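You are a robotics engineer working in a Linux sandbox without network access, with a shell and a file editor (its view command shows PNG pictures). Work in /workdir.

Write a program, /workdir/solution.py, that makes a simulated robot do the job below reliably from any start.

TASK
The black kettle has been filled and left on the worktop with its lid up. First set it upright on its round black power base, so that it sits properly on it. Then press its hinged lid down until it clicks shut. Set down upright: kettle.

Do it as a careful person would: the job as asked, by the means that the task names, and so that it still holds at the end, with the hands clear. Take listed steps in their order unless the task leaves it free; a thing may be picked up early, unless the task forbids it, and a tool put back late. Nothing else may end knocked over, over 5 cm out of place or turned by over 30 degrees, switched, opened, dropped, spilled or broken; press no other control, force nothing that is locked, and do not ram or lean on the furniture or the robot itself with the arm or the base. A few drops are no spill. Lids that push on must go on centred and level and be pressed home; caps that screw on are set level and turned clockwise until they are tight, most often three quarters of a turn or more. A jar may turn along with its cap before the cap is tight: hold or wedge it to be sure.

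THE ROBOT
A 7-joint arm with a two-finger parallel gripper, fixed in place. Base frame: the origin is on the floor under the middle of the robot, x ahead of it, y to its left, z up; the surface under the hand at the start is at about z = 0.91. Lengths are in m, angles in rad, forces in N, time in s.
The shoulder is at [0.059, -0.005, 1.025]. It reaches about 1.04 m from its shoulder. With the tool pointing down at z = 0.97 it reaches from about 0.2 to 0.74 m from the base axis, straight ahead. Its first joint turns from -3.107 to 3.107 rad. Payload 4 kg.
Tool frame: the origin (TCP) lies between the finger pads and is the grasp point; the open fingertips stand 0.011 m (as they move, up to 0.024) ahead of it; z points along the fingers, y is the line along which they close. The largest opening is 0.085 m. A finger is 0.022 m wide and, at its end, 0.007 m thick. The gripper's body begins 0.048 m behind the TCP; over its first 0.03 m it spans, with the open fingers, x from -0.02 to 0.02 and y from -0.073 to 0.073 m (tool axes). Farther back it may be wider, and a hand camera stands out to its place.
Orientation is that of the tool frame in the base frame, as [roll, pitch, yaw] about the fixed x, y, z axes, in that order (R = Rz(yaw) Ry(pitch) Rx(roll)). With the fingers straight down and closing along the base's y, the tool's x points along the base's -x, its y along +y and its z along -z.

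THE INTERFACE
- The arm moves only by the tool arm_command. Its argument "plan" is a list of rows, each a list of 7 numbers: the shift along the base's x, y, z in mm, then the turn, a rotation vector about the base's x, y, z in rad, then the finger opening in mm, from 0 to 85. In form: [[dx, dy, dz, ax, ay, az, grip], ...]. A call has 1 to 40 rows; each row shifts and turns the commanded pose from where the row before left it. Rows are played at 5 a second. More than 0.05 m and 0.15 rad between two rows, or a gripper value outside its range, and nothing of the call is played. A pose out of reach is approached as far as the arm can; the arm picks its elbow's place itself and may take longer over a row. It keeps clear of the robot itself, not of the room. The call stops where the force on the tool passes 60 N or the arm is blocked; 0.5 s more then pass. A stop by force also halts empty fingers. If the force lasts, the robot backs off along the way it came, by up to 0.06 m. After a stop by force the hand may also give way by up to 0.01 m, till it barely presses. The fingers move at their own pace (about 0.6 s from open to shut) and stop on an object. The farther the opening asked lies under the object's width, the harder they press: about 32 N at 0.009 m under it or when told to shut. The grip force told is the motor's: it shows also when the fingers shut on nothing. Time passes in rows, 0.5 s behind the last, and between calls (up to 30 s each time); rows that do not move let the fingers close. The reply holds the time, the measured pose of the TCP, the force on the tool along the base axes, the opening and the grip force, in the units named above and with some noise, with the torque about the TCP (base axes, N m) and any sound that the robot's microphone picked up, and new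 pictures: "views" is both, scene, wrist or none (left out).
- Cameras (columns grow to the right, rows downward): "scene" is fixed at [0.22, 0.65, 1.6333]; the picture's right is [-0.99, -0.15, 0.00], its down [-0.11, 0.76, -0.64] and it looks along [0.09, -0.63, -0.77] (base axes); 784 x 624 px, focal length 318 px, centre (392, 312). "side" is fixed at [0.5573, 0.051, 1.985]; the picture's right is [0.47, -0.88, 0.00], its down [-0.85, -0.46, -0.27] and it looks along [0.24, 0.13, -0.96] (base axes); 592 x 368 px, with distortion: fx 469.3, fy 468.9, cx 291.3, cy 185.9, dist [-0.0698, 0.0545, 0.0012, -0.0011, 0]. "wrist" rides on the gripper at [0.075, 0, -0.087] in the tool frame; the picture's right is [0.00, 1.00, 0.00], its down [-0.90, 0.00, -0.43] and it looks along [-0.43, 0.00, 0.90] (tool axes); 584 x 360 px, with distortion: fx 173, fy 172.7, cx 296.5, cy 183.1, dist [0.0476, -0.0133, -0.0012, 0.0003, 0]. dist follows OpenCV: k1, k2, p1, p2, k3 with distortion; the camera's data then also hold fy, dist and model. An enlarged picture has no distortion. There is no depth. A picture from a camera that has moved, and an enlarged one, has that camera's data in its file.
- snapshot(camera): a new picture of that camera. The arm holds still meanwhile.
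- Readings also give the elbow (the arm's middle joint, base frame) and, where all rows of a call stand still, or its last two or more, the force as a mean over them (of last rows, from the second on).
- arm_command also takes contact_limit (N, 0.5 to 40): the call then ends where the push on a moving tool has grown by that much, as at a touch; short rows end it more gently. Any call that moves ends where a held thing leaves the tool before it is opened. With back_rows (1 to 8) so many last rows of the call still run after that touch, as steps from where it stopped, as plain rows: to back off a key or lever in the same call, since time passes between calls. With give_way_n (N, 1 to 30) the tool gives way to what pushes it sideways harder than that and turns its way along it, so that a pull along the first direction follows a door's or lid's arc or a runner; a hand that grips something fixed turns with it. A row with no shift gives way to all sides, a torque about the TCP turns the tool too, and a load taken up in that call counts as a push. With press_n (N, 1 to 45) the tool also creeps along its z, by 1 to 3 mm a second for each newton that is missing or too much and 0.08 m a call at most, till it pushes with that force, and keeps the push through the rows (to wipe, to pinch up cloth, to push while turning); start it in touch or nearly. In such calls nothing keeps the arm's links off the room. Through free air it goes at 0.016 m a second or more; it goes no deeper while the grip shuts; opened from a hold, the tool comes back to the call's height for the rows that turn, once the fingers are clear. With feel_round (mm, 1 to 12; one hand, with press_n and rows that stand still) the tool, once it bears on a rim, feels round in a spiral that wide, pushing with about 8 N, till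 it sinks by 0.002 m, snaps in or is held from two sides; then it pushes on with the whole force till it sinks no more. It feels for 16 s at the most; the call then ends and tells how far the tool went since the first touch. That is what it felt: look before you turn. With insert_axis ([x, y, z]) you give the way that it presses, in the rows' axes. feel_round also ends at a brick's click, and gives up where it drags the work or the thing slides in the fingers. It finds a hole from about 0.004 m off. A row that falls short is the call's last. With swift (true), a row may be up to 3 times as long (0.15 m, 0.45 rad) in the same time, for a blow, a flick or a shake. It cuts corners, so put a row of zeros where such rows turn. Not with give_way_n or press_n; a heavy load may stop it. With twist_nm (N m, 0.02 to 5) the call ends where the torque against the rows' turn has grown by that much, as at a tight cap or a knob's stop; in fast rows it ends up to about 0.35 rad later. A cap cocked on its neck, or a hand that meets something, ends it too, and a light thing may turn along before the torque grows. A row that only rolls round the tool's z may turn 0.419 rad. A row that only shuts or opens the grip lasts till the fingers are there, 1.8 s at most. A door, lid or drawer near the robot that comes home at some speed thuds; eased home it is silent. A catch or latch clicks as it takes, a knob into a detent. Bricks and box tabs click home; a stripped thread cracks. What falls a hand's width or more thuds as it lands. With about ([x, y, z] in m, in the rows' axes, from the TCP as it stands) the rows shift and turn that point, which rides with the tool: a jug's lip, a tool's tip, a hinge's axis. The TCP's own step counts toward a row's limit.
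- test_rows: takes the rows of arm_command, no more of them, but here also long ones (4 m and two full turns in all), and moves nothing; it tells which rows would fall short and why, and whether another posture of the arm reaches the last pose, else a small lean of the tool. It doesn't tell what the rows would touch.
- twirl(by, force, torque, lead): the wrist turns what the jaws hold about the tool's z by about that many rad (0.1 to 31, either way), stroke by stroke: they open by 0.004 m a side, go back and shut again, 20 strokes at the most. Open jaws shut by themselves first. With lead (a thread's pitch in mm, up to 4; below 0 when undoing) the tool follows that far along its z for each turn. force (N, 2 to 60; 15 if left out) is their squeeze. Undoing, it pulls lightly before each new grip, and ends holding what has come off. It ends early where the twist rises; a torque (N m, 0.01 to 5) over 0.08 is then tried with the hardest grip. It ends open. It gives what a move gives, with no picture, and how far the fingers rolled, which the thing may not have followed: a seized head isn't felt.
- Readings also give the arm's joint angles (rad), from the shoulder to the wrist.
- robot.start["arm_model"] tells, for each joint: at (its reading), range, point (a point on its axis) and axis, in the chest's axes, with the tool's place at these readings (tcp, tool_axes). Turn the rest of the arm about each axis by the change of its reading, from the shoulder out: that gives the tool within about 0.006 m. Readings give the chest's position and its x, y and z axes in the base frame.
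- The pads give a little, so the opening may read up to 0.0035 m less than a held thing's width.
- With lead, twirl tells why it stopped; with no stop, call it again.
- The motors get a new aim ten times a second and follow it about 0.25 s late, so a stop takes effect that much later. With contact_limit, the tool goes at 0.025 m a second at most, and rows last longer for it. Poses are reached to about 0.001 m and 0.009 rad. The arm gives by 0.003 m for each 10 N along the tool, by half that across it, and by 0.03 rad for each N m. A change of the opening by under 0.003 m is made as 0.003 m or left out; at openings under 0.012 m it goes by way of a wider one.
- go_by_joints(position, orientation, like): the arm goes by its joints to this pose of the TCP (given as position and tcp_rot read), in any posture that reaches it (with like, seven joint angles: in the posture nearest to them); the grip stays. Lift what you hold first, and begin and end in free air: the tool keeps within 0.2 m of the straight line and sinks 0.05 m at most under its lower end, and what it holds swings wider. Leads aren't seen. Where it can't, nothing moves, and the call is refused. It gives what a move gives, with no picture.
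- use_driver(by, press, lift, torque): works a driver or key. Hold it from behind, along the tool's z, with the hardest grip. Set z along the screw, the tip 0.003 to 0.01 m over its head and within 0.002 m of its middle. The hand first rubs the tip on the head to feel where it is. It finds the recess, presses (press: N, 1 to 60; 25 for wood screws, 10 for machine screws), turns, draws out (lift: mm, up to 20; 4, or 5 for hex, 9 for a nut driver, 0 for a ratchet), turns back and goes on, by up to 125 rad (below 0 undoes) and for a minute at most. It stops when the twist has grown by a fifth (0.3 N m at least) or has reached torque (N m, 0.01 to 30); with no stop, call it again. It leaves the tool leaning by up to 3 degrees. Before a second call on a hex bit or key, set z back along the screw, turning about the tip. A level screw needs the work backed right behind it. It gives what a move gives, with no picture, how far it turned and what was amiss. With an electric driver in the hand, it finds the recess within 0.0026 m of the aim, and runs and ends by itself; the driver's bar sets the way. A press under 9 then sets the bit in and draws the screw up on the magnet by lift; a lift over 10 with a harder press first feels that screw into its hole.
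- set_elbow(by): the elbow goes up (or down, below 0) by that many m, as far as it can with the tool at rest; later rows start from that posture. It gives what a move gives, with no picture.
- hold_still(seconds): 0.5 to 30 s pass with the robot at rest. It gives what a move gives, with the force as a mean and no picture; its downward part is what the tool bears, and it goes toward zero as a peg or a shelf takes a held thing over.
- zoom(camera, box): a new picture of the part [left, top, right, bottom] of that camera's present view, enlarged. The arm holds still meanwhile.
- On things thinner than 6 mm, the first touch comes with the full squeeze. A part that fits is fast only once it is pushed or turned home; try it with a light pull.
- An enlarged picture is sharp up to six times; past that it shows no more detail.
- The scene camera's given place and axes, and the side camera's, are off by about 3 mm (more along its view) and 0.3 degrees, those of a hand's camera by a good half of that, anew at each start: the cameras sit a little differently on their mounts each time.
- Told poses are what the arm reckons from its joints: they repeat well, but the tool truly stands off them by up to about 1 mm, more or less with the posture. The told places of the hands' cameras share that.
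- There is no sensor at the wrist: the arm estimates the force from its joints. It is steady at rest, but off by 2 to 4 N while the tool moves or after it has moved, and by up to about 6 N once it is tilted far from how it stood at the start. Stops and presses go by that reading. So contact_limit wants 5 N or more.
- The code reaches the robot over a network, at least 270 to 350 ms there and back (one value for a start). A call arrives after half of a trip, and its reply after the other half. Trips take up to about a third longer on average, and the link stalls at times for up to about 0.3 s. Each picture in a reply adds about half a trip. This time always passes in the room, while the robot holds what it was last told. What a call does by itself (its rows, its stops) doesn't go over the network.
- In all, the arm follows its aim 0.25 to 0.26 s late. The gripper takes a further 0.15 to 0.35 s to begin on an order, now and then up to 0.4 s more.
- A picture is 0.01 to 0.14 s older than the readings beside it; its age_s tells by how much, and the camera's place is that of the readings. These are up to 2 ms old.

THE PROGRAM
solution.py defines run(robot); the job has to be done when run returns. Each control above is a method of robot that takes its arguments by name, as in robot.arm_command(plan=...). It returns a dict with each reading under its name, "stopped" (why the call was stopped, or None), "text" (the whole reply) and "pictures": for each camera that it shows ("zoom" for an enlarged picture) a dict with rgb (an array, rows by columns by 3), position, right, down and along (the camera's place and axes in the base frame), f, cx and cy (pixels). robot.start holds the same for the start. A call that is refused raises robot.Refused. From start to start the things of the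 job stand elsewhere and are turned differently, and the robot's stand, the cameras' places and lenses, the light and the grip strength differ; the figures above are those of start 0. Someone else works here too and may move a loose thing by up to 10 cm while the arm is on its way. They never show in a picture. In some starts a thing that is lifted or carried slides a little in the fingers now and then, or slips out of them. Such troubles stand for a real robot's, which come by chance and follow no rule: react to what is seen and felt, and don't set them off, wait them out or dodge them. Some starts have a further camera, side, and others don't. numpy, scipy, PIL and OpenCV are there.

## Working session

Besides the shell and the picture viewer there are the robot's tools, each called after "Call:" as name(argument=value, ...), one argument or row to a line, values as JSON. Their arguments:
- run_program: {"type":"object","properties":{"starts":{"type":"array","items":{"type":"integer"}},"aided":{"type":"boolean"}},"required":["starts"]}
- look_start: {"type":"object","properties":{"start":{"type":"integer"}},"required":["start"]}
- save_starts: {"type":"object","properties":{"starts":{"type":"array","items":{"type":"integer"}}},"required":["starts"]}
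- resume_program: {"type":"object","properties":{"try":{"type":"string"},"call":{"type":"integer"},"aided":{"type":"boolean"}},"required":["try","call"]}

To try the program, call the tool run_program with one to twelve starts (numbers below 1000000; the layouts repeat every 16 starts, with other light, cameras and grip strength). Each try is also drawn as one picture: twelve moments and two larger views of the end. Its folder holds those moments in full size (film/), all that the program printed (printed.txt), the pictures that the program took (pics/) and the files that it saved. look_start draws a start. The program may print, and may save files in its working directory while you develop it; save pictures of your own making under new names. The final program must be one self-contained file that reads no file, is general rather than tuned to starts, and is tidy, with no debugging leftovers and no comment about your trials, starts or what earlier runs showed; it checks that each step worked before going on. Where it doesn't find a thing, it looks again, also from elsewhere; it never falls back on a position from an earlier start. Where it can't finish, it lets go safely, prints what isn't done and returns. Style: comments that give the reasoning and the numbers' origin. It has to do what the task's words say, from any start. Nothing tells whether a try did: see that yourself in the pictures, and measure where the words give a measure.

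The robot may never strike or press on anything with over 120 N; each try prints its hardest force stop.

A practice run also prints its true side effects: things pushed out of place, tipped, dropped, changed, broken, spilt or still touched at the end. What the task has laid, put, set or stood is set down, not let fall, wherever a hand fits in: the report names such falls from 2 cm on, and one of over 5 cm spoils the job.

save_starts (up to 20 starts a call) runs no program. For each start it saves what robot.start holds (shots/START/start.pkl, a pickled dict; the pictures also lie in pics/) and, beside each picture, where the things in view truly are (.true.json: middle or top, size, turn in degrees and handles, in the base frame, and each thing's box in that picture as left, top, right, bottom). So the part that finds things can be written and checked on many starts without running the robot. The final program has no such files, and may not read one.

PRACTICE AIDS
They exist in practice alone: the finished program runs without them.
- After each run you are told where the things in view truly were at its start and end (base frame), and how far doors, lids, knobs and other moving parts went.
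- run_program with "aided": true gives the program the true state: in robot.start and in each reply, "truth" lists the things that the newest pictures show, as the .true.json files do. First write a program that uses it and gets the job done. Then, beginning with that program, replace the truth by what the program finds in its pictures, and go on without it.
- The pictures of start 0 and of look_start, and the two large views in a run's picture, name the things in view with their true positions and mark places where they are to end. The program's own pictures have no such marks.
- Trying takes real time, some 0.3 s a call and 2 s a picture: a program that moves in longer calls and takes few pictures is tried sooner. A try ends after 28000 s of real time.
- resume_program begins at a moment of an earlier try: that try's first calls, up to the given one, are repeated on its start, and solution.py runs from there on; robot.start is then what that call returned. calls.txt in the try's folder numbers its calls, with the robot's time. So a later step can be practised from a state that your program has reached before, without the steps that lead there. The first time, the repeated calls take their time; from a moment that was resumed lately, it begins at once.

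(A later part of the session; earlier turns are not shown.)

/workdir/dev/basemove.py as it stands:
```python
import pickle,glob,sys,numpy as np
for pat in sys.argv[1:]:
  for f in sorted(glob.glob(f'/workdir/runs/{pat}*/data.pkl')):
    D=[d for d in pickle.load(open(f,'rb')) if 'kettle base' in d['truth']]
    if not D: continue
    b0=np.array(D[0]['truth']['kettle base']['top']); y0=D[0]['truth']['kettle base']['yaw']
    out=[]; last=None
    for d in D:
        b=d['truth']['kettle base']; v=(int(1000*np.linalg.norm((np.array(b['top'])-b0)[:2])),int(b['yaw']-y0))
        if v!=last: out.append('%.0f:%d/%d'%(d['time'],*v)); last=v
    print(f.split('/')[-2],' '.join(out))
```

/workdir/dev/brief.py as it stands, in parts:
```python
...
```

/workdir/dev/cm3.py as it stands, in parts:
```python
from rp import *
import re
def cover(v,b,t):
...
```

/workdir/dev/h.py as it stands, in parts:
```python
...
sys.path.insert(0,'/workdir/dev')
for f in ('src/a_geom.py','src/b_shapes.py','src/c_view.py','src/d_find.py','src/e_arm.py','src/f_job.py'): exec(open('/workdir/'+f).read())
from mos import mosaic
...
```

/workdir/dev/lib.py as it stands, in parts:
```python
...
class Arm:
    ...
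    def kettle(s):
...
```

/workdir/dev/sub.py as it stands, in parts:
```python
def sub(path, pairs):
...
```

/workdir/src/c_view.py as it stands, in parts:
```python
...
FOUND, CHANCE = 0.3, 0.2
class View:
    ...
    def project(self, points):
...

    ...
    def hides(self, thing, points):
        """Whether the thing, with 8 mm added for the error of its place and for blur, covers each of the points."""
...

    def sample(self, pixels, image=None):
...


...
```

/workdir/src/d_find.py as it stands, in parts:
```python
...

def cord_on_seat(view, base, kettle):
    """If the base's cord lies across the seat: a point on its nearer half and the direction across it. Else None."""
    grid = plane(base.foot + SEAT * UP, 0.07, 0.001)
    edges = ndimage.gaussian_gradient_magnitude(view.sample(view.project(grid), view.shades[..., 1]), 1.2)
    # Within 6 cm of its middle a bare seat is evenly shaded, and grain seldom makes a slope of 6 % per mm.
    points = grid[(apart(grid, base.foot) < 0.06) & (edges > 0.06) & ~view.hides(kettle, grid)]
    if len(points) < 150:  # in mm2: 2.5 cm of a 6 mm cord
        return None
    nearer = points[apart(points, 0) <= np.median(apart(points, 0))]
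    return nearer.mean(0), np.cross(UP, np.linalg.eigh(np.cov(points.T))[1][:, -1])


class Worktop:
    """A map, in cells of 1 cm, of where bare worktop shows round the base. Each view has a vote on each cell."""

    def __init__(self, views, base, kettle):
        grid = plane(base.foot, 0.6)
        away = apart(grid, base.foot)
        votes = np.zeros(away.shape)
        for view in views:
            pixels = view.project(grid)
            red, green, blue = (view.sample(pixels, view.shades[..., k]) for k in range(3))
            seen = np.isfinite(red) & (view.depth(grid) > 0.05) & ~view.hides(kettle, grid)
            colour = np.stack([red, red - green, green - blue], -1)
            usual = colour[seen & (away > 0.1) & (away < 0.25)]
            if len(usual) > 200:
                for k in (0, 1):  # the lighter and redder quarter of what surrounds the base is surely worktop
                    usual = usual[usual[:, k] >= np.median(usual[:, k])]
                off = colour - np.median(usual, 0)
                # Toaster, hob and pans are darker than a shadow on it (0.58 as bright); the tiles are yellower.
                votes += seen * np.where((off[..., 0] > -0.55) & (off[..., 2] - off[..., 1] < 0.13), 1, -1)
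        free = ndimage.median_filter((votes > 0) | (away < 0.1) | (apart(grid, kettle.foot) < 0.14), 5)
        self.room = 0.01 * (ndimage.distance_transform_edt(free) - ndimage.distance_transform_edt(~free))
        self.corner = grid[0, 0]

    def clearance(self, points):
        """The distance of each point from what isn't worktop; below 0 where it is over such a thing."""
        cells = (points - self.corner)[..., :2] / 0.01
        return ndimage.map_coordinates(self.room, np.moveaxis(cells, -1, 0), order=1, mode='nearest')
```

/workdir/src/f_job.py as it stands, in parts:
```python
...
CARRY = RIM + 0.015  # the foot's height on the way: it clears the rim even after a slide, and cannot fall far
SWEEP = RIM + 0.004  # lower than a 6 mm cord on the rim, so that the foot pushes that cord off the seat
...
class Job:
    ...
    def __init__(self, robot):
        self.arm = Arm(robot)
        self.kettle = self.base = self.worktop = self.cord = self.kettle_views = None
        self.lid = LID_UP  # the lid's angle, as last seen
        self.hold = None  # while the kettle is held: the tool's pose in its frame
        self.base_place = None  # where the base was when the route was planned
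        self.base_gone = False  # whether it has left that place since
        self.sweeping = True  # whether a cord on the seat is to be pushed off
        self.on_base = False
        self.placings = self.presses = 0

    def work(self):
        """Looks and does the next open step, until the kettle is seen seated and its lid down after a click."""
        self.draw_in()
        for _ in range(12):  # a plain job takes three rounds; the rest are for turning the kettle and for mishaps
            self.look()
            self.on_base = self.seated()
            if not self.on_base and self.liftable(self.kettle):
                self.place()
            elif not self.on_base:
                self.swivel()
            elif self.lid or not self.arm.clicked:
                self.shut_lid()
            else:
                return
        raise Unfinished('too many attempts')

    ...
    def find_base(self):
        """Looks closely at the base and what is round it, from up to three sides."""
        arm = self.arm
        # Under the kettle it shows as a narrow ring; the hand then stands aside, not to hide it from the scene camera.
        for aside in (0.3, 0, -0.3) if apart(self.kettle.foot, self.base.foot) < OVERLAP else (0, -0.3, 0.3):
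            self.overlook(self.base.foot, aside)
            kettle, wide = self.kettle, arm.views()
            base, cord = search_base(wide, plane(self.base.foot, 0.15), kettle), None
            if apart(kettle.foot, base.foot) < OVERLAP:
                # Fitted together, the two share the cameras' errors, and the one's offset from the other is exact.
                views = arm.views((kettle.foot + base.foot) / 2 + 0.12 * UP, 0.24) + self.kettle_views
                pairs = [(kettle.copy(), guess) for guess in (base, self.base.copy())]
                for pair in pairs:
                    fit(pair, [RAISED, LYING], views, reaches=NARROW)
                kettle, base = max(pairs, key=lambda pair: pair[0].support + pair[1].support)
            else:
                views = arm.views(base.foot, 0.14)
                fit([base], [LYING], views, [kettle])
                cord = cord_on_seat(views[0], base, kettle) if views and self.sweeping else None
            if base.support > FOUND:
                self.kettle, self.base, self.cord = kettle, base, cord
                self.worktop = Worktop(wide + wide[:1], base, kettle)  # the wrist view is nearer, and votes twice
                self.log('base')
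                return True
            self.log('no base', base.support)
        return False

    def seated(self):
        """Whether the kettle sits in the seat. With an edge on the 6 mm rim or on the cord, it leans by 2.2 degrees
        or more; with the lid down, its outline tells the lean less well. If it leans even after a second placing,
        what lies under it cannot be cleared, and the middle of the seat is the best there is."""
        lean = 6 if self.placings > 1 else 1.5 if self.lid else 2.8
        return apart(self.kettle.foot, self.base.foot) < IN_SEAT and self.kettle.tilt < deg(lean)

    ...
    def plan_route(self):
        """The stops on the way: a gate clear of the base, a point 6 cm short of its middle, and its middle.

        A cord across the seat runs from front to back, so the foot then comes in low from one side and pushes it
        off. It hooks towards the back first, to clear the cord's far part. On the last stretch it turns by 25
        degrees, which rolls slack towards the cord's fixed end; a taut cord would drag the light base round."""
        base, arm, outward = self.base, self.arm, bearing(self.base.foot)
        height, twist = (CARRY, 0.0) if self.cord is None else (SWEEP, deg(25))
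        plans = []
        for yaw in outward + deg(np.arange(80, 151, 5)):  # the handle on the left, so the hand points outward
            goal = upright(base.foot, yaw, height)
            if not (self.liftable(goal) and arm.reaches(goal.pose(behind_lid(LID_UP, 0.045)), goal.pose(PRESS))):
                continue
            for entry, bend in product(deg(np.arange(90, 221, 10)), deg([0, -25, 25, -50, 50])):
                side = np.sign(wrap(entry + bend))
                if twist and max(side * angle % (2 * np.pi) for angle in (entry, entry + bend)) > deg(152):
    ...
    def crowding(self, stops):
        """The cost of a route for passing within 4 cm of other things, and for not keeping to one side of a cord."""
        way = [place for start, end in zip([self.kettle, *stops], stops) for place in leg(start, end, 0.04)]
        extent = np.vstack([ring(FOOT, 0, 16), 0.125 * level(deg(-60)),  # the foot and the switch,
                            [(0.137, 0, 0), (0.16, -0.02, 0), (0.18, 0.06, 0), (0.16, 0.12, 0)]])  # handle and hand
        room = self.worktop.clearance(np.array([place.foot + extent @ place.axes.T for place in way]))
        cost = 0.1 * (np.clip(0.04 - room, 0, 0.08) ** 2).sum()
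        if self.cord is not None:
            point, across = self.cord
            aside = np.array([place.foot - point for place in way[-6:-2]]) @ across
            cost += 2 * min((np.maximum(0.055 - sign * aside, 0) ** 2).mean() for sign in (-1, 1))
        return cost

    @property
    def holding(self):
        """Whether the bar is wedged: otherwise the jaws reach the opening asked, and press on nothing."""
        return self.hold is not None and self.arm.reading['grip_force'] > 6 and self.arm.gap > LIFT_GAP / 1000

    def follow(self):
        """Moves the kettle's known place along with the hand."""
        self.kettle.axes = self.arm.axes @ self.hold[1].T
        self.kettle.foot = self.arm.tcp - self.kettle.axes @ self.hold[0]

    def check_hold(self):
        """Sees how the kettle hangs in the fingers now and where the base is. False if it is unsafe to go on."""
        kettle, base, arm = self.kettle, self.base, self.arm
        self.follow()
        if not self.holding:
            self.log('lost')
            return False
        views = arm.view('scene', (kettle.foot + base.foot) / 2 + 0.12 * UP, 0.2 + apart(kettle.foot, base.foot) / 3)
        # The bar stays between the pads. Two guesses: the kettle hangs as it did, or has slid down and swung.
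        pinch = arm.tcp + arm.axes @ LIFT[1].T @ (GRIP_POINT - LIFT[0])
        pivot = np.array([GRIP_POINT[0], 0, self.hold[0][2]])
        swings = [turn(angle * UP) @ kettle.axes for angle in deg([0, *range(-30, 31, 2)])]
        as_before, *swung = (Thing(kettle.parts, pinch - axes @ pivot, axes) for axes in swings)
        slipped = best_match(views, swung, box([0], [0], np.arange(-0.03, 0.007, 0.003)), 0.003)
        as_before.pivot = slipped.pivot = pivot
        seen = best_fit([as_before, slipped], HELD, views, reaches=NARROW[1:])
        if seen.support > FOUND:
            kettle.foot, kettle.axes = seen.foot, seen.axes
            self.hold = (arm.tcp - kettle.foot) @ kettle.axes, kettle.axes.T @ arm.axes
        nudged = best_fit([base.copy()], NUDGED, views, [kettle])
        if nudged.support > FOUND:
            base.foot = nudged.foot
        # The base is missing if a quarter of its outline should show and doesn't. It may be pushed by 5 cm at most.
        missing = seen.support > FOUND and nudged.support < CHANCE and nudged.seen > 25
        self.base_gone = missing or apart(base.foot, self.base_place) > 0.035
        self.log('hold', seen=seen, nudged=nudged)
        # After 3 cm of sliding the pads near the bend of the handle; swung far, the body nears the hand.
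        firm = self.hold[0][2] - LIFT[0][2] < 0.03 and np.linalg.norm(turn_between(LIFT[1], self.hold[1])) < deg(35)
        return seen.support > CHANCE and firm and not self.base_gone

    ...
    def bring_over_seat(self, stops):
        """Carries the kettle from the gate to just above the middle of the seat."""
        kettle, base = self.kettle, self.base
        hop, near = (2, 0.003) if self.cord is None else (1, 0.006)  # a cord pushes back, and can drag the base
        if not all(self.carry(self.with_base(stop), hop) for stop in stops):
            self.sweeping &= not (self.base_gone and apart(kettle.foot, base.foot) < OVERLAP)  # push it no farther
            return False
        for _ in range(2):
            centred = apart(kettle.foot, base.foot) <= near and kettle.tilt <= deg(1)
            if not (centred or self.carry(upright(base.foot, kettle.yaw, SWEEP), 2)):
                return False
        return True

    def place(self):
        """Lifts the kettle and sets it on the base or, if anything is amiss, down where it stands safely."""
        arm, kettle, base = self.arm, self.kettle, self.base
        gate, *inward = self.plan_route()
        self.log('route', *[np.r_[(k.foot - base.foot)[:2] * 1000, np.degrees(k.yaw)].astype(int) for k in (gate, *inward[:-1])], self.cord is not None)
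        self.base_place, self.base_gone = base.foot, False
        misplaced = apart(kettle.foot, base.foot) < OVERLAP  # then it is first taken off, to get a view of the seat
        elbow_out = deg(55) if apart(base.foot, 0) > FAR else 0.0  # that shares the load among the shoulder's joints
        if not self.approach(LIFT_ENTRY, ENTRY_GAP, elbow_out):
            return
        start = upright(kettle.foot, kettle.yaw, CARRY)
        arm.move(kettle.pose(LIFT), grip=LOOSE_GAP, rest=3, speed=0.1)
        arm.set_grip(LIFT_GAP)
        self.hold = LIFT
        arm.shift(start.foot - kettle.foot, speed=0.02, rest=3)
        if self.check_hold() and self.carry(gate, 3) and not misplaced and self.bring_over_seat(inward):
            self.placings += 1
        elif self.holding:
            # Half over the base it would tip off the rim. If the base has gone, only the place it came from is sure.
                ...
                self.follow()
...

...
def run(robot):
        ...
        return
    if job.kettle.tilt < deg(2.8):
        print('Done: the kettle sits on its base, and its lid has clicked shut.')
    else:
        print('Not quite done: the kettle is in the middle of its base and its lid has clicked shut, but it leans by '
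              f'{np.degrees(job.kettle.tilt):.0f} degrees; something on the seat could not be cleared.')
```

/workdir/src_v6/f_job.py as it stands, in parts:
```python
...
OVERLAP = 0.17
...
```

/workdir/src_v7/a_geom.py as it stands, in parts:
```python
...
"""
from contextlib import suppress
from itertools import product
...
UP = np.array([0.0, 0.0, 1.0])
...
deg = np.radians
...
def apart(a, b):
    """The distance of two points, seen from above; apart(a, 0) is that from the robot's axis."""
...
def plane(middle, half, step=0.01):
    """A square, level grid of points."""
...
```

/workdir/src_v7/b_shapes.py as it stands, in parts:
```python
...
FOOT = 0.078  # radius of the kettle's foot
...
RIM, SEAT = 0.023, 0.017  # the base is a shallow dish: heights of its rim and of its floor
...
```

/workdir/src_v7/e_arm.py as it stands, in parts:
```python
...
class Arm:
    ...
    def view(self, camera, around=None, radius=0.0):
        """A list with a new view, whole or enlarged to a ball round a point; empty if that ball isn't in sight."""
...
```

View /workdir/m.png

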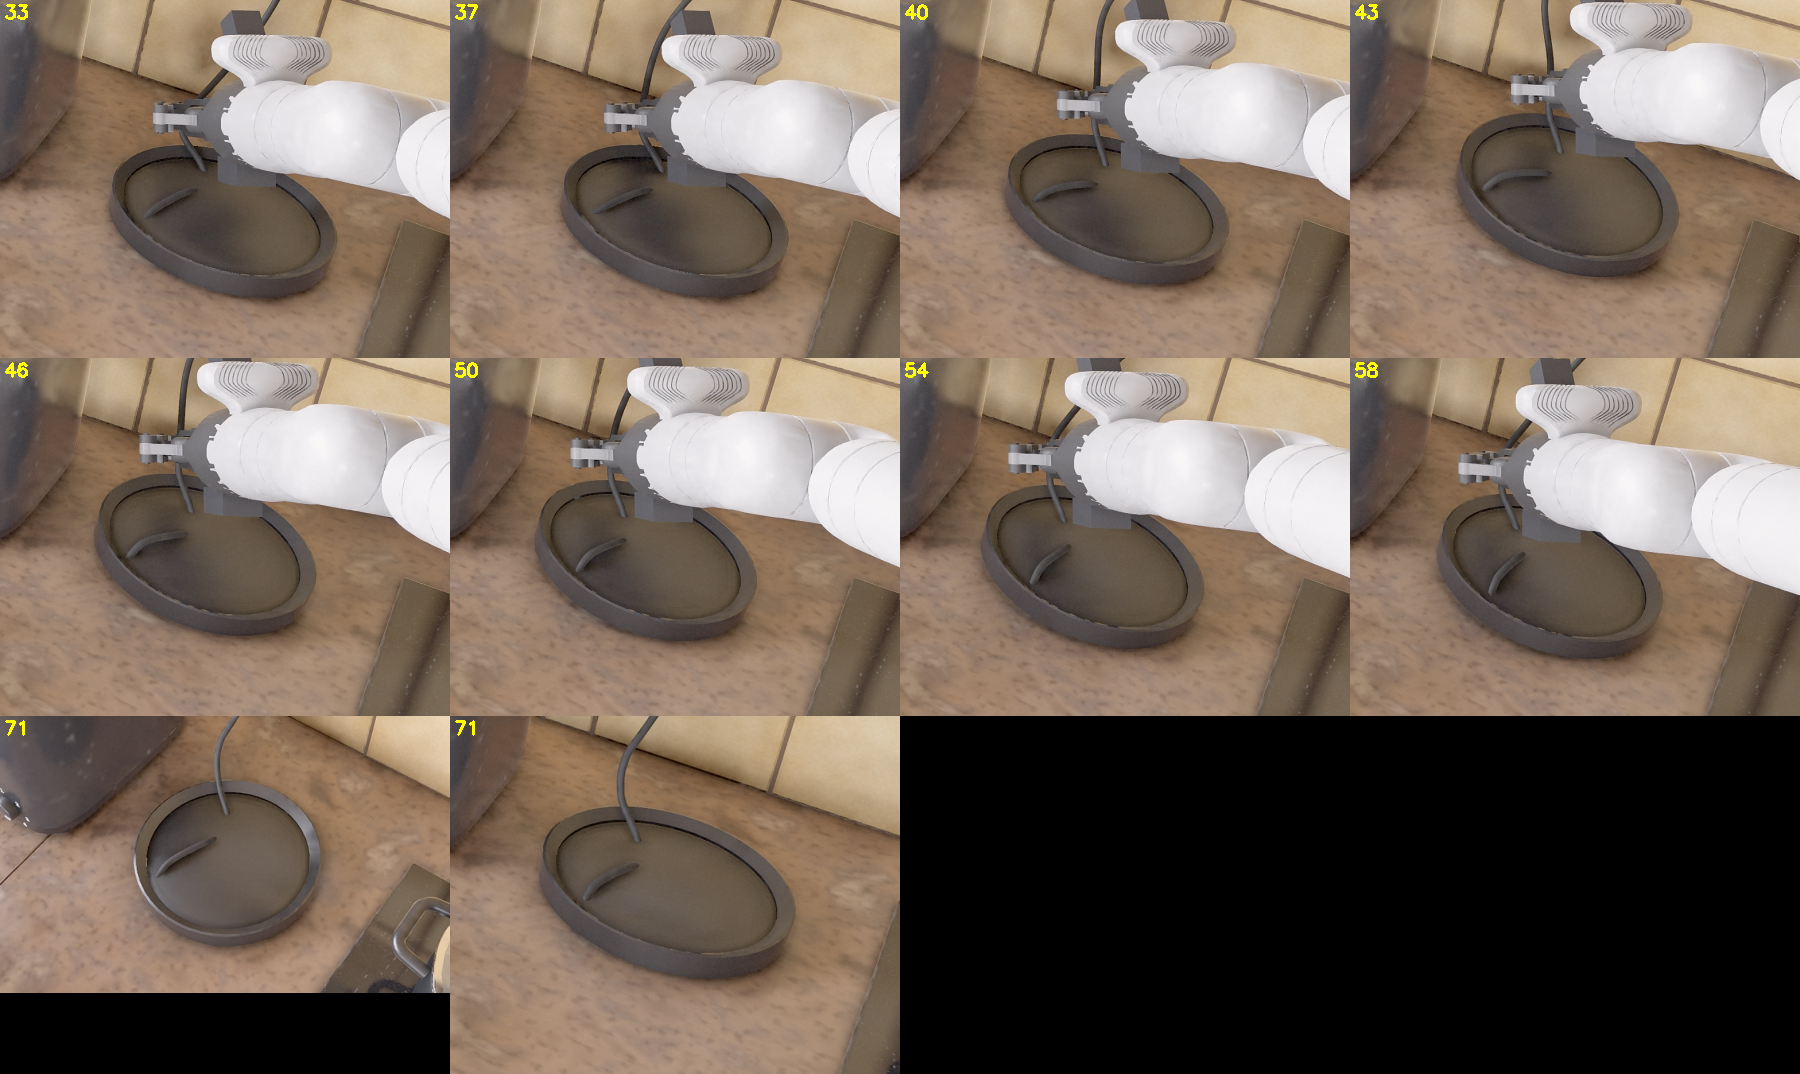

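```bash
cd /workdir && cp -r src src_v8 && python3 - <<'E'
exec(open('dev/sub.py').read())
s=open('src/d_find.py').read()
a=s.index('def cord_on_seat'); b=s.index('class Worktop')
s=s[:a]+'''Cord = namedtuple('Cord', 'point across loose')


def cord_on_seat(view, base, kettle):
    """The base's cord, if it lies on the seat: a point on its nearer half, the direction across it, and whether it
    is loose. A loose cord shows all the way over the seat; one that breaks off is caught in the base."""
    grid = plane(base.foot + SEAT * UP, 0.07, 0.001)
    edges = ndimage.gaussian_gradient_magnitude(view.sample(view.project(grid), view.shades[..., 1]), 1.2)
    # Within 6 cm of its middle a bare seat is evenly shaded, and grain seldom makes a slope of 6 % per mm.
    seat = (apart(grid, base.foot) < 0.06) & np.isfinite(edges) & ~view.hides(kettle, grid)
    points = grid[seat & (edges > 0.06)]
    if len(points) < 150:  # in mm2: 2.5 cm of a 6 mm cord
        return None
    along = np.linalg.eigh(np.cov(points.T))[1][:, -1]
    across = np.cross(UP, along)
    line = grid[seat & (abs((grid - points.mean(0)) @ across) < 0.002)]
    unseen = np.setdiff1d(np.round(1000 * line @ along), np.round(1000 * points @ along))  # whole mm along that line
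    nearer = points[apart(points, 0) <= np.median(apart(points, 0))]
    return Cord(nearer.mean(0), across, len(unseen) < 18)  # a bend or a dull stretch hides up to three of its widths


'''+s[b:]
open('src/d_find.py','w').write(s)
sub('src/a_geom.py',[('from contextlib import suppress','from collections import namedtuple\nfrom contextlib import suppress')])
sub('src/f_job.py',[
('''        self.sweeping = True  # whether a cord on the seat is to be pushed off
''','''        self.proof = 25  # so many points of its outline (a quarter) must be in view to call it missing
        self.sweep_height = SWEEP
'''),
('''    def work(self):
''','''    @property
    def sweeping(self):
        """Whether a cord is to be pushed off the seat. Pushing one that is caught would only drag and tip the base."""
        return self.cord is not None and self.cord.loose

    @property
    def cord_caught(self):
        return self.cord is not None and not self.cord.loose

    def work(self):
'''),
('''kettle), None
''','''kettle), self.cord
'''),
('if views and self.sweeping else None','if views else None'),
('''        or more; with the lid down, its outline tells the lean less well. If it leans even after a second placing,
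        what lies under it cannot be cleared, and the middle of the seat is the best there is."""
        lean = 6 if self.placings > 1 else''','''        or more; with the lid down, its outline tells the lean less well. If the cord is caught, or it leans even after
        a second placing, what lies under it cannot be cleared, and the middle of the seat is the best there is."""
        lean = 6 if self.cord_caught or self.placings > 1 else'''),
('height, twist = (CARRY, 0.0) if self.cord is None else (SWEEP, deg(25))','height, twist = (self.sweep_height, deg(25)) if self.sweeping else (CARRY, 0.0)'),
('''        if self.cord is not None:
            point, across = self.cord
            aside = np.array([place.foot - point for place in way[-6:-2]]) @ across
''','''        if self.sweeping:
            aside = np.array([place.foot - self.cord.point for place in way[-6:-2]]) @ self.cord.across
'''),
('''        # The base is missing if a quarter of its outline should show and doesn't. It may be pushed by 5 cm at most.
        missing = seen.support > FOUND and nudged.support < CHANCE and nudged.seen > 25
        self.base_gone = missing or apart(base.foot, self.base_place) > 0.035
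''','''        # The base is missing if its outline should show and doesn't, but not once the kettle is half over it and
        # shades it. It may be pushed by 5 cm at most.
        unseen = seen.support > FOUND and nudged.support < CHANCE and nudged.seen > self.proof
        self.base_gone = unseen and apart(kettle.foot, base.foot) > FOOT or apart(base.foot, self.base_place) > 0.035
'''),
('''        hop, near = (2, 0.003) if self.cord is None else (1, 0.006)  # a cord pushes back, and can drag the base
''','''        hop, near = (1, 0.006) if self.sweeping else (2, 0.003)  # a cord pushes back, and can drag the base
'''),
('''            self.sweeping &= not (self.base_gone and apart(kettle.foot, base.foot) < OVERLAP)  # push it no farther
''',''),
('''        gate, *inward = self.plan_route()
''','''        if self.base_gone and apart(base.foot, self.base_place) > 0.02:
            self.sweep_height += 0.004  # the foot may have pushed it there
        elif self.base_gone:
            self.proof += 20  # it was there all the time, and the same shadow would hide it again
        gate, *inward = self.plan_route()
'''),
('self.cord is not None)\n        self.base_place','self.sweeping, self.cord_caught)\n        self.base_place'),
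('''    if job.kettle.tilt < deg(2.8):
''','''    if job.kettle.tilt < deg(2.8) and not job.cord_caught:
'''),
("""degrees; something on the seat could not be cleared.')""","""degrees; the cord could not be cleared off the seat.')"""),
])
E
grep -n "self.cord\b" src/f_job.py; sed -i 's/if c: out.setdefault.*/c2=cord_on_seat(vw(D[i-1]),b,Thing(kettle_parts(LID_UP),K,turn(deg(float(re.search(r" y(-?\\d+)",l)[1]))*UP)))\n        if c2: out.setdefault(lay,[]).append(str(int(c2.loose)))/' dev/cm3.py; cd dev; sed 's/len(unseen) < 18)/len(unseen))/' ../src/d_find.py > /tmp/d.py; sed 's|^import re|import re; exec(open("/tmp/d.py").read())|' cm3.py > cm4.py; OMP_NUM_THREADS=2 python3 cm4.py
```

```text
57:        self.kettle = self.base = self.worktop = self.cord = self.kettle_views = None
70:        return self.cord is not None and self.cord.loose
74:        return self.cord is not None and not self.cord.loose
188:            base, cord = search_base(wide, plane(self.base.foot, 0.15), kettle), self.cord
201:                self.kettle, self.base, self.cord = kettle, base, cord
346:            aside = np.array([place.foot - self.cord.point for place in way[-6:-2]]) @ self.cord.across
0 41 28 40 33 31 31 31 38 30 34 31
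2 1 1 0 0 1
13 1 1 2 1 9 13 5 0 1 1 1
14 0 1 0 6 10 1 2 1
```

```bash
cd /workdir && python3 - <<'E'
exec(open('dev/sub.py').read())
sub('src/d_find.py',[('len(unseen) < 18)  # a bend or a dull stretch hides up to three of its widths','len(unseen) < 20)  # a bend or a dull stretch hides less than that')])
s=open('src/f_job.py').read()
a=s.index("    if job.kettle.tilt < deg(2.8) and not")
s=s[:a]+'''    if job.kettle.tilt < deg(2.8) and not job.cord_caught:
        print('Done: the kettle sits on its base, and its lid has clicked shut.')
    else:
        cause = '' if job.cord is None else '; the cord could not be cleared off the seat'
        print('Not quite done: the kettle is in the middle of its base and its lid has clicked shut, but it leans by '
              f'{np.degrees(job.kettle.tilt):.0f} degrees{cause}.')
'''
open('src/f_job.py','w').write(s)
E
sh dev/build.sh
```

```text
(no output)
```

Call:
run_program(
  starts=[224,112,221,125],
  aided=true,
)

```text
start 224: the program ran to its end; ended at 186 s after 82 calls; force stops 0; side effects: none; picture: runs/057_start224/film.png
truly, at the start (base frame, m): kettle middle [0.781, 0.251, 1.008], turned 135.0 degrees; kettle base top [0.841, -0.134, 0.927], turned 0.0 degrees; kettle lid middle [0.765, 0.266, 1.166], turned to 81.9 degrees (shut 0.0, open 82.0); hob power key middle [0.367, -0.063, 0.916], slid to -0.0 (shut 0.0, open 0.002); hob minus key middle [0.339, -0.091, 0.916], slid to -0.0 (shut 0.0, open 0.002); hob plus key middle [0.31, -0.12, 0.916], slid to -0.0 (shut 0.0, open 0.002); pan lid middle [0.438, -0.269, 1.021], turned -135.0 degrees; hob one zone key middle [0.268, -0.162, 0.916], slid to -0.0 (shut 0.0, open 0.002); dryer dial middle [0.371, -0.043, 0.762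], turned to 0.0 degrees (shut 0.0, open 300.0); dryer water tank middle [0.671, 0.095, 0.762], slid to 0.0 (shut 0.0, open 0.26); dryer power button middle [0.323, -0.094, 0.795], slid to -0.0 (shut 0.0, open 0.003); saucepan middle [0.422, -0.322, 0.967], turned -107.0 degrees
truly, at the end (base frame, m): kettle middle [0.834, -0.108, 1.029], turned 104.0 degrees; kettle base top [0.842, -0.136, 0.928], turned -1.0 degrees; kettle lid middle [0.831, -0.134, 1.131], turned to -0.0 degrees (shut 0.0, open 82.0); hob power key middle [0.367, -0.063, 0.916], slid to -0.0 (shut 0.0, open 0.002)
truly, parts that move: kettle lid turns from 0 (shut) to 82 (open) degrees: 81.9 at the start, -0 to 82 on the way, -0 at the end; hob power key slides from 0 (shut) to 2 (open) mm: -0 at the start, -0 to -0 on the way, -0 at the end; hob minus key slides from 0 (shut) to 2 (open) mm: -0 at the start, -0 to -0 on the way, -0 at the end; hob plus key slides from 0 (shut) to 2 (open) mm: -0 at the start, -0 to -0 on the way, -0 at the end; hob one zone key slides from 0 (shut) to 2 (open) mm: -0 at the start, -0 to -0 on the way, -0 at the end; dryer dial turns from 0 (shut) to 300 (open) degrees: 0 at the start, 0 to 0 on the way, 0 at the end; dryer water tank slides from 0 (shut) to 260 (open) mm: 0 at the start, 0 to 0 on the way, 0 at the end; dryer power button slides from 0 (shut) to 3 (open) mm: -0 at the start, -0 to -0 on the way, -0 at the end
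Not quite done: the kettle is in the middle of its base and its lid has clicked shut, but it leans by 4 degrees; the cord could not be cleared off the seat.

start 112: the program ran to its end; ended at 195 s after 84 calls; force stops 0; side effects: none; picture: runs/057_start112/film.png
truly, at the start (base frame, m): kettle middle [0.781, 0.251, 1.008], turned 135.0 degrees; kettle base top [0.841, -0.134, 0.927], turned 0.0 degrees; kettle lid middle [0.765, 0.266, 1.166], turned to 81.9 degrees (shut 0.0, open 82.0); hob power key middle [0.367, -0.063, 0.916], slid to -0.0 (shut 0.0, open 0.002); hob minus key middle [0.339, -0.091, 0.916], slid to -0.0 (shut 0.0, open 0.002); hob plus key middle [0.31, -0.12, 0.916], slid to -0.0 (shut 0.0, open 0.002); pan lid middle [0.438, -0.269, 1.021], turned -135.0 degrees; hob one zone key middle [0.268, -0.162, 0.916], slid to -0.0 (shut 0.0, open 0.002); dryer dial middle [0.371, -0.043, 0.762], turned to 0.0 degrees (shut 0.0, open 300.0); dryer water tank middle [0.671, 0.095, 0.762], slid to 0.0 (shut 0.0, open 0.26); saucepan middle [0.422, -0.322, 0.967], turned -107.0 degrees; hob two zone key middle [0.24, -0.19, 0.916], slid to -0.0 (shut 0.0, open 0.002)
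truly, at the end (base frame, m): kettle middle [0.827, -0.108, 1.029], turned 108.0 degrees; kettle base top [0.842, -0.136, 0.928], turned -1.0 degrees; kettle lid middle [0.827, -0.134, 1.13], turned to -0.0 degrees (shut 0.0, open 82.0); hob power key middle [0.367, -0.063, 0.916], slid to -0.0 (shut 0.0, open 0.002)
truly, parts that move: kettle lid turns from 0 (shut) to 82 (open) degrees: 81.9 at the start, -0 to 81.9 on the way, -0 at the end; hob power key slides from 0 (shut) to 2 (open) mm: -0 at the start, -0 to -0 on the way, -0 at the end; hob minus key slides from 0 (shut) to 2 (open) mm: -0 at the start, -0 to -0 on the way, -0 at the end; hob plus key slides from 0 (shut) to 2 (open) mm: -0 at the start, -0 to -0 on the way, -0 at the end; hob one zone key slides from 0 (shut) to 2 (open) mm: -0 at the start, -0 to -0 on the way, -0 at the end; dryer dial turns from 0 (shut) to 300 (open) degrees: 0 at the start, 0 to 0 on the way, 0 at the end; dryer water tank slides from 0 (shut) to 260 (open) mm: 0 at the start, 0 to 0 on the way, 0 at the end; hob two zone key slides from 0 (shut) to 2 (open) mm: -0 at the start, -0 to -0 on the way, -0 at the end
Not quite done: the kettle is in the middle of its base and its lid has clicked shut, but it leans by 4 degrees; the cord could not be cleared off the seat.

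start 221: the program ran to its end; ended at 439 s after 195 calls; force stops 0; side effects: none; picture: runs/057_start221/film.png
truly, at the start (base frame, m): kettle middle [0.68, 0.1, 1.008], turned 157.0 degrees; kettle base top [0.887, -0.221, 0.927], turned 52.0 degrees; kettle lid middle [0.659, 0.108, 1.166], turned to 81.9 degrees (shut 0.0, open 82.0); hob power key middle [0.367, -0.063, 0.916], slid to -0.0 (shut 0.0, open 0.002); hob minus key middle [0.339, -0.091, 0.916], slid to -0.0 (shut 0.0, open 0.002); pan lid middle [0.438, -0.269, 1.021], turned -135.0 degrees; hob plus key middle [0.31, -0.12, 0.916], slid to -0.0 (shut 0.0, open 0.002); kettle switch middle [0.695, 0.198, 0.932], turned to -0.0 degrees (shut 0.0, open 14.0); saucepan middle [0.422, -0.322, 0.967], turned -107.0 degrees; pan lid middle [0.643, -0.325, 1.031], turned -135.0 degrees; stew pan middle [0.643, -0.325, 0.964], turned -135.0 degrees; kettle cord middle [0.868, -0.204, 1.018]
truly, at the end (base frame, m): kettle middle [0.906, -0.197, 1.024], turned 100.0 degrees; kettle base top [0.909, -0.232, 0.927], turned 69.0 degrees; kettle lid middle [0.91, -0.224, 1.125], turned to -0.0 degrees (shut 0.0, open 82.0); pan lid middle [0.643, -0.325, 1.031], turned -135.0 degrees; pan lid middle [0.438, -0.269, 1.021], turned -135.0 degrees
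truly, parts that move: kettle lid turns from 0 (shut) to 82 (open) degrees: 81.9 at the start, -0 to 81.9 on the way, -0 at the end; hob power key slides from 0 (shut) to 2 (open) mm: -0 at the start, -0 to -0 on the way, -0 at the end; hob minus key slides from 0 (shut) to 2 (open) mm: -0 at the start, -0 to -0 on the way, -0 at the end; hob plus key slides from 0 (shut) to 2 (open) mm: -0 at the start, -0 to -0 on the way, -0 at the end; kettle switch turns from 0 (shut) to 14 (open) degrees: -0 at the start, -0 to -0 on the way, 0 at the end; kettle socket switch turns from 0 (shut) to 16 (open) degrees: 16 at the start, 16 to 16 on the way, 16 at the end; toaster lever slides from 0 (shut) to 76 (open) mm: -0 at the start, -0 to -0 on the way, -0 at the end; toaster browning dial turns from 0 (shut) to 250 (open) degrees: 100 at the start, 100 to 100 on the way, 100 at the end
Done: the kettle sits on its base, and its lid has clicked shut.

start 125: the program ran to its end; ended at 296 s after 135 calls; force stops 0; side effects: none; picture: runs/057_start125/film.png
truly, at the start (base frame, m): kettle middle [0.68, 0.1, 1.008], turned 157.0 degrees; kettle base top [0.887, -0.221, 0.927], turned 52.0 degrees; kettle lid middle [0.659, 0.108, 1.166], turned to 81.9 degrees (shut 0.0, open 82.0); hob power key middle [0.367, -0.063, 0.916], slid to -0.0 (shut 0.0, open 0.002); hob minus key middle [0.339, -0.091, 0.916], slid to -0.0 (shut 0.0, open 0.002); hob plus key middle [0.31, -0.12, 0.916], slid to -0.0 (shut 0.0, open 0.002); hob one zone key middle [0.268, -0.162, 0.916], slid to -0.0 (shut 0.0, open 0.002); pan lid middle [0.438, -0.269, 1.021], turned -135.0 degrees; hob two zone key middle [0.24, -0.19, 0.916], slid to -0.0 (shut 0.0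, open 0.002); hob three zone key middle [0.211, -0.218, 0.916], slid to -0.0 (shut 0.0, open 0.002); saucepan middle [0.422, -0.322, 0.967], turned -107.0 degrees; dryer dial middle [0.371, -0.043, 0.762], turned to 0.0 degrees (shut 0.0, open 300.0); hob four zone key middle [0.183, -0.247, 0.916], slid to -0.0 (shut 0.0, open 0.002); kettle switch middle [0.695, 0.198, 0.932], turned to -0.0 degrees (shut 0.0, open 14.0); pan lid middle [0.643, -0.325, 1.031], turned -135.0 degrees
truly, at the end (base frame, m): kettle middle [0.875, -0.197, 1.024], turned 112.0 degrees; kettle base top [0.888, -0.232, 0.927], turned 62.0 degrees; kettle lid middle [0.885, -0.223, 1.125], turned to -0.0 degrees (shut 0.0, open 82.0); pan lid middle [0.643, -0.325, 1.031], turned -135.0 degrees; pan lid middle [0.438, -0.269, 1.021], turned -135.0 degrees; kettle cord middle [0.86, -0.254, 1.026]
truly, parts that move: kettle lid turns from 0 (shut) to 82 (open) degrees: 81.9 at the start, -0 to 81.9 on the way, -0 at the end; hob power key slides from 0 (shut) to 2 (open) mm: -0 at the start, -0 to -0 on the way, -0 at the end; hob minus key slides from 0 (shut) to 2 (open) mm: -0 at the start, -0 to -0 on the way, -0 at the end; hob plus key slides from 0 (shut) to 2 (open) mm: -0 at the start, -0 to -0 on the way, -0 at the end; hob one zone key slides from 0 (shut) to 2 (open) mm: -0 at the start, -0 to -0 on the way, -0 at the end; hob two zone key slides from 0 (shut) to 2 (open) mm: -0 at the start, -0 to -0 on the way, -0 at the end; hob three zone key slides from 0 (shut) to 2 (open) mm: -0 at the start, -0 to -0 on the way, -0 at the end; dryer dial turns from 0 (shut) to 300 (open) degrees: 0 at the start, 0 to 0 on the way, 0 at the end
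Done: the kettle sits on its base, and its lid has clicked shut.
```

```bash
cd /workdir; cp final_v2.py solution.py; python3 dev/brief.py 057; python3 dev/basemove.py 057
```

```text
== 057_start112 survey f k base@23[-38 363 0][0. -0.] T[-37 363 0][0.1 0.3] route [-162.0, 132.0, 110.0] [-46.0, 37.0, 110.0] 0.0 1.0 r h12 down@105[2 1 20][1. 0.7] T[4 -3 23][2.4 4.1] f k base@131[2 -2 20][1.6 4. ] T[2 -3 22][1.8 4.1] r pushed press 10.0 -0.78 [0.4, 2.2, 9.9] 0.0 click 168.9 press 15.0 -3.38 [2.8, -1.1, 15.2] 1.0 f k base@192[2 -1 20][1.1 3.7] T[3 -3 23][2.1 4.2] Not quite done: the kettle is in the middle of its base and its lid has clicked shut, but it leans by 4 degrees; the cord could not be cleared off the seat.
== 057_start125 survey f k base@23[-177 306 0][-0. -0.] T[-178 309 0][0. 0.2] route [-123.0, 169.0, 116.0] [-35.0, 48.0, 116.0] [5.0, 23.0, 116.0] 1.0 0.0 r h3 down@74[-156 260 31][1. 0.3] T[-149 282 12][-0.8 -9.1] STOP( the held thing left t) f k base@98[-149 288 0][-0. -0.] T[-150 289 0][-0. 0.] route [-129.0, 160.0, 126.0] [-21.0, 55.0, 126.0] [5.0, 23.0, 126.0] 1.0 0.0 r h21 down@205[3 3 39][3.6 2.5] T[1 7 27][0.2 -9.2] f k base@229[-5 6 15][0.2 -0.7] T[-1 6 16][-0.2 0.2] r pushed click 268.6 press 10.0 -1.31 [1.7, -3.2, 8.7] 1.0 f k base@294[-2 6 14][0.1 -0.8] T[-1 6 16][-0.2 0.2] Done: the kettle sits on its base, and its lid has clicked shut.
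== 057_start221 survey f k base@24[-177 306 0][-0. 0.] T[-178 309 0][0. 0.2] route [-123.0, 169.0, 121.0] [-35.0, 48.0, 121.0] [5.0, 23.0, 121.0] 1.0 0.0 r h21 down@133[6 -1 23][1.4 0.7] T[-14 8 27][2.6 1.3] f k base@161[-15 18 20][-3. -1.9] T[-16 17 20][-3. -1.9] route [-128.0, 160.0, 120.0] [-21.0, 56.0, 120.0] [5.0, 23.0, 120.0] 1.0 0.0 r h5 down@225[-126 162 2][0.7 0. ] T[-126 158 2][1.4 0.2] f k base@248[-128 161 0][-0. -0.] T[-127 160 0][0. 0.1] route [-91.0, 189.0, 120.0] [-26.0, 54.0, 120.0] [5.0, 23.0, 120.0] 1.0 0.0 r h17 down@343[7 2 18][1.4 1.4] T[4 -1 19][2.1 1.6] f k base@371[4 3 14][-0.7 -0.1] T[5 3 16][0.1 0.1] r pushed click 410.6 press 10.0 -16.6 [-3.3, -5.4, 8.2] 1.0 f k base@436[3 5 14][-0.4 -0.1] T[3 4 16][0.2 0.2] Done: the kettle sits on its base, and its lid has clicked shut.
== 057_start224 survey f k base@23[-38 364 0][0. -0.] T[-37 363 0][0.1 0.3] route [-162.0, 132.0, 105.0] [-46.0, 37.0, 105.0] 0.0 1.0 r h12 down@102[1 0 22][1.4 0.6] T[8 -3 23][2. 4.] f k base@126[8 -3 20][1.6 4.2] T[8 -4 22][2. 4.6] r pushed click 160.9 press 10.0 -1.99 [6.5, -1.4, 9.4] 1.0 f k base@183[9 -3 19][0.8 4.1] T[8 -3 22][1.4 4.7] Not quite done: the kettle is in the middle of its base and its lid has clicked shut, but it leans by 4 degrees; the cord could not be cleared off the seat.
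057_start112 13:0/0 122:2/-1
057_start125 13:0/0 195:1/1 201:12/9 219:11/10
057_start221 13:0/0 114:20/6 117:24/10 120:24/13 126:24/14 130:24/15 151:23/15 325:23/17 426:24/17
057_start224 13:0/0 118:2/-1
```

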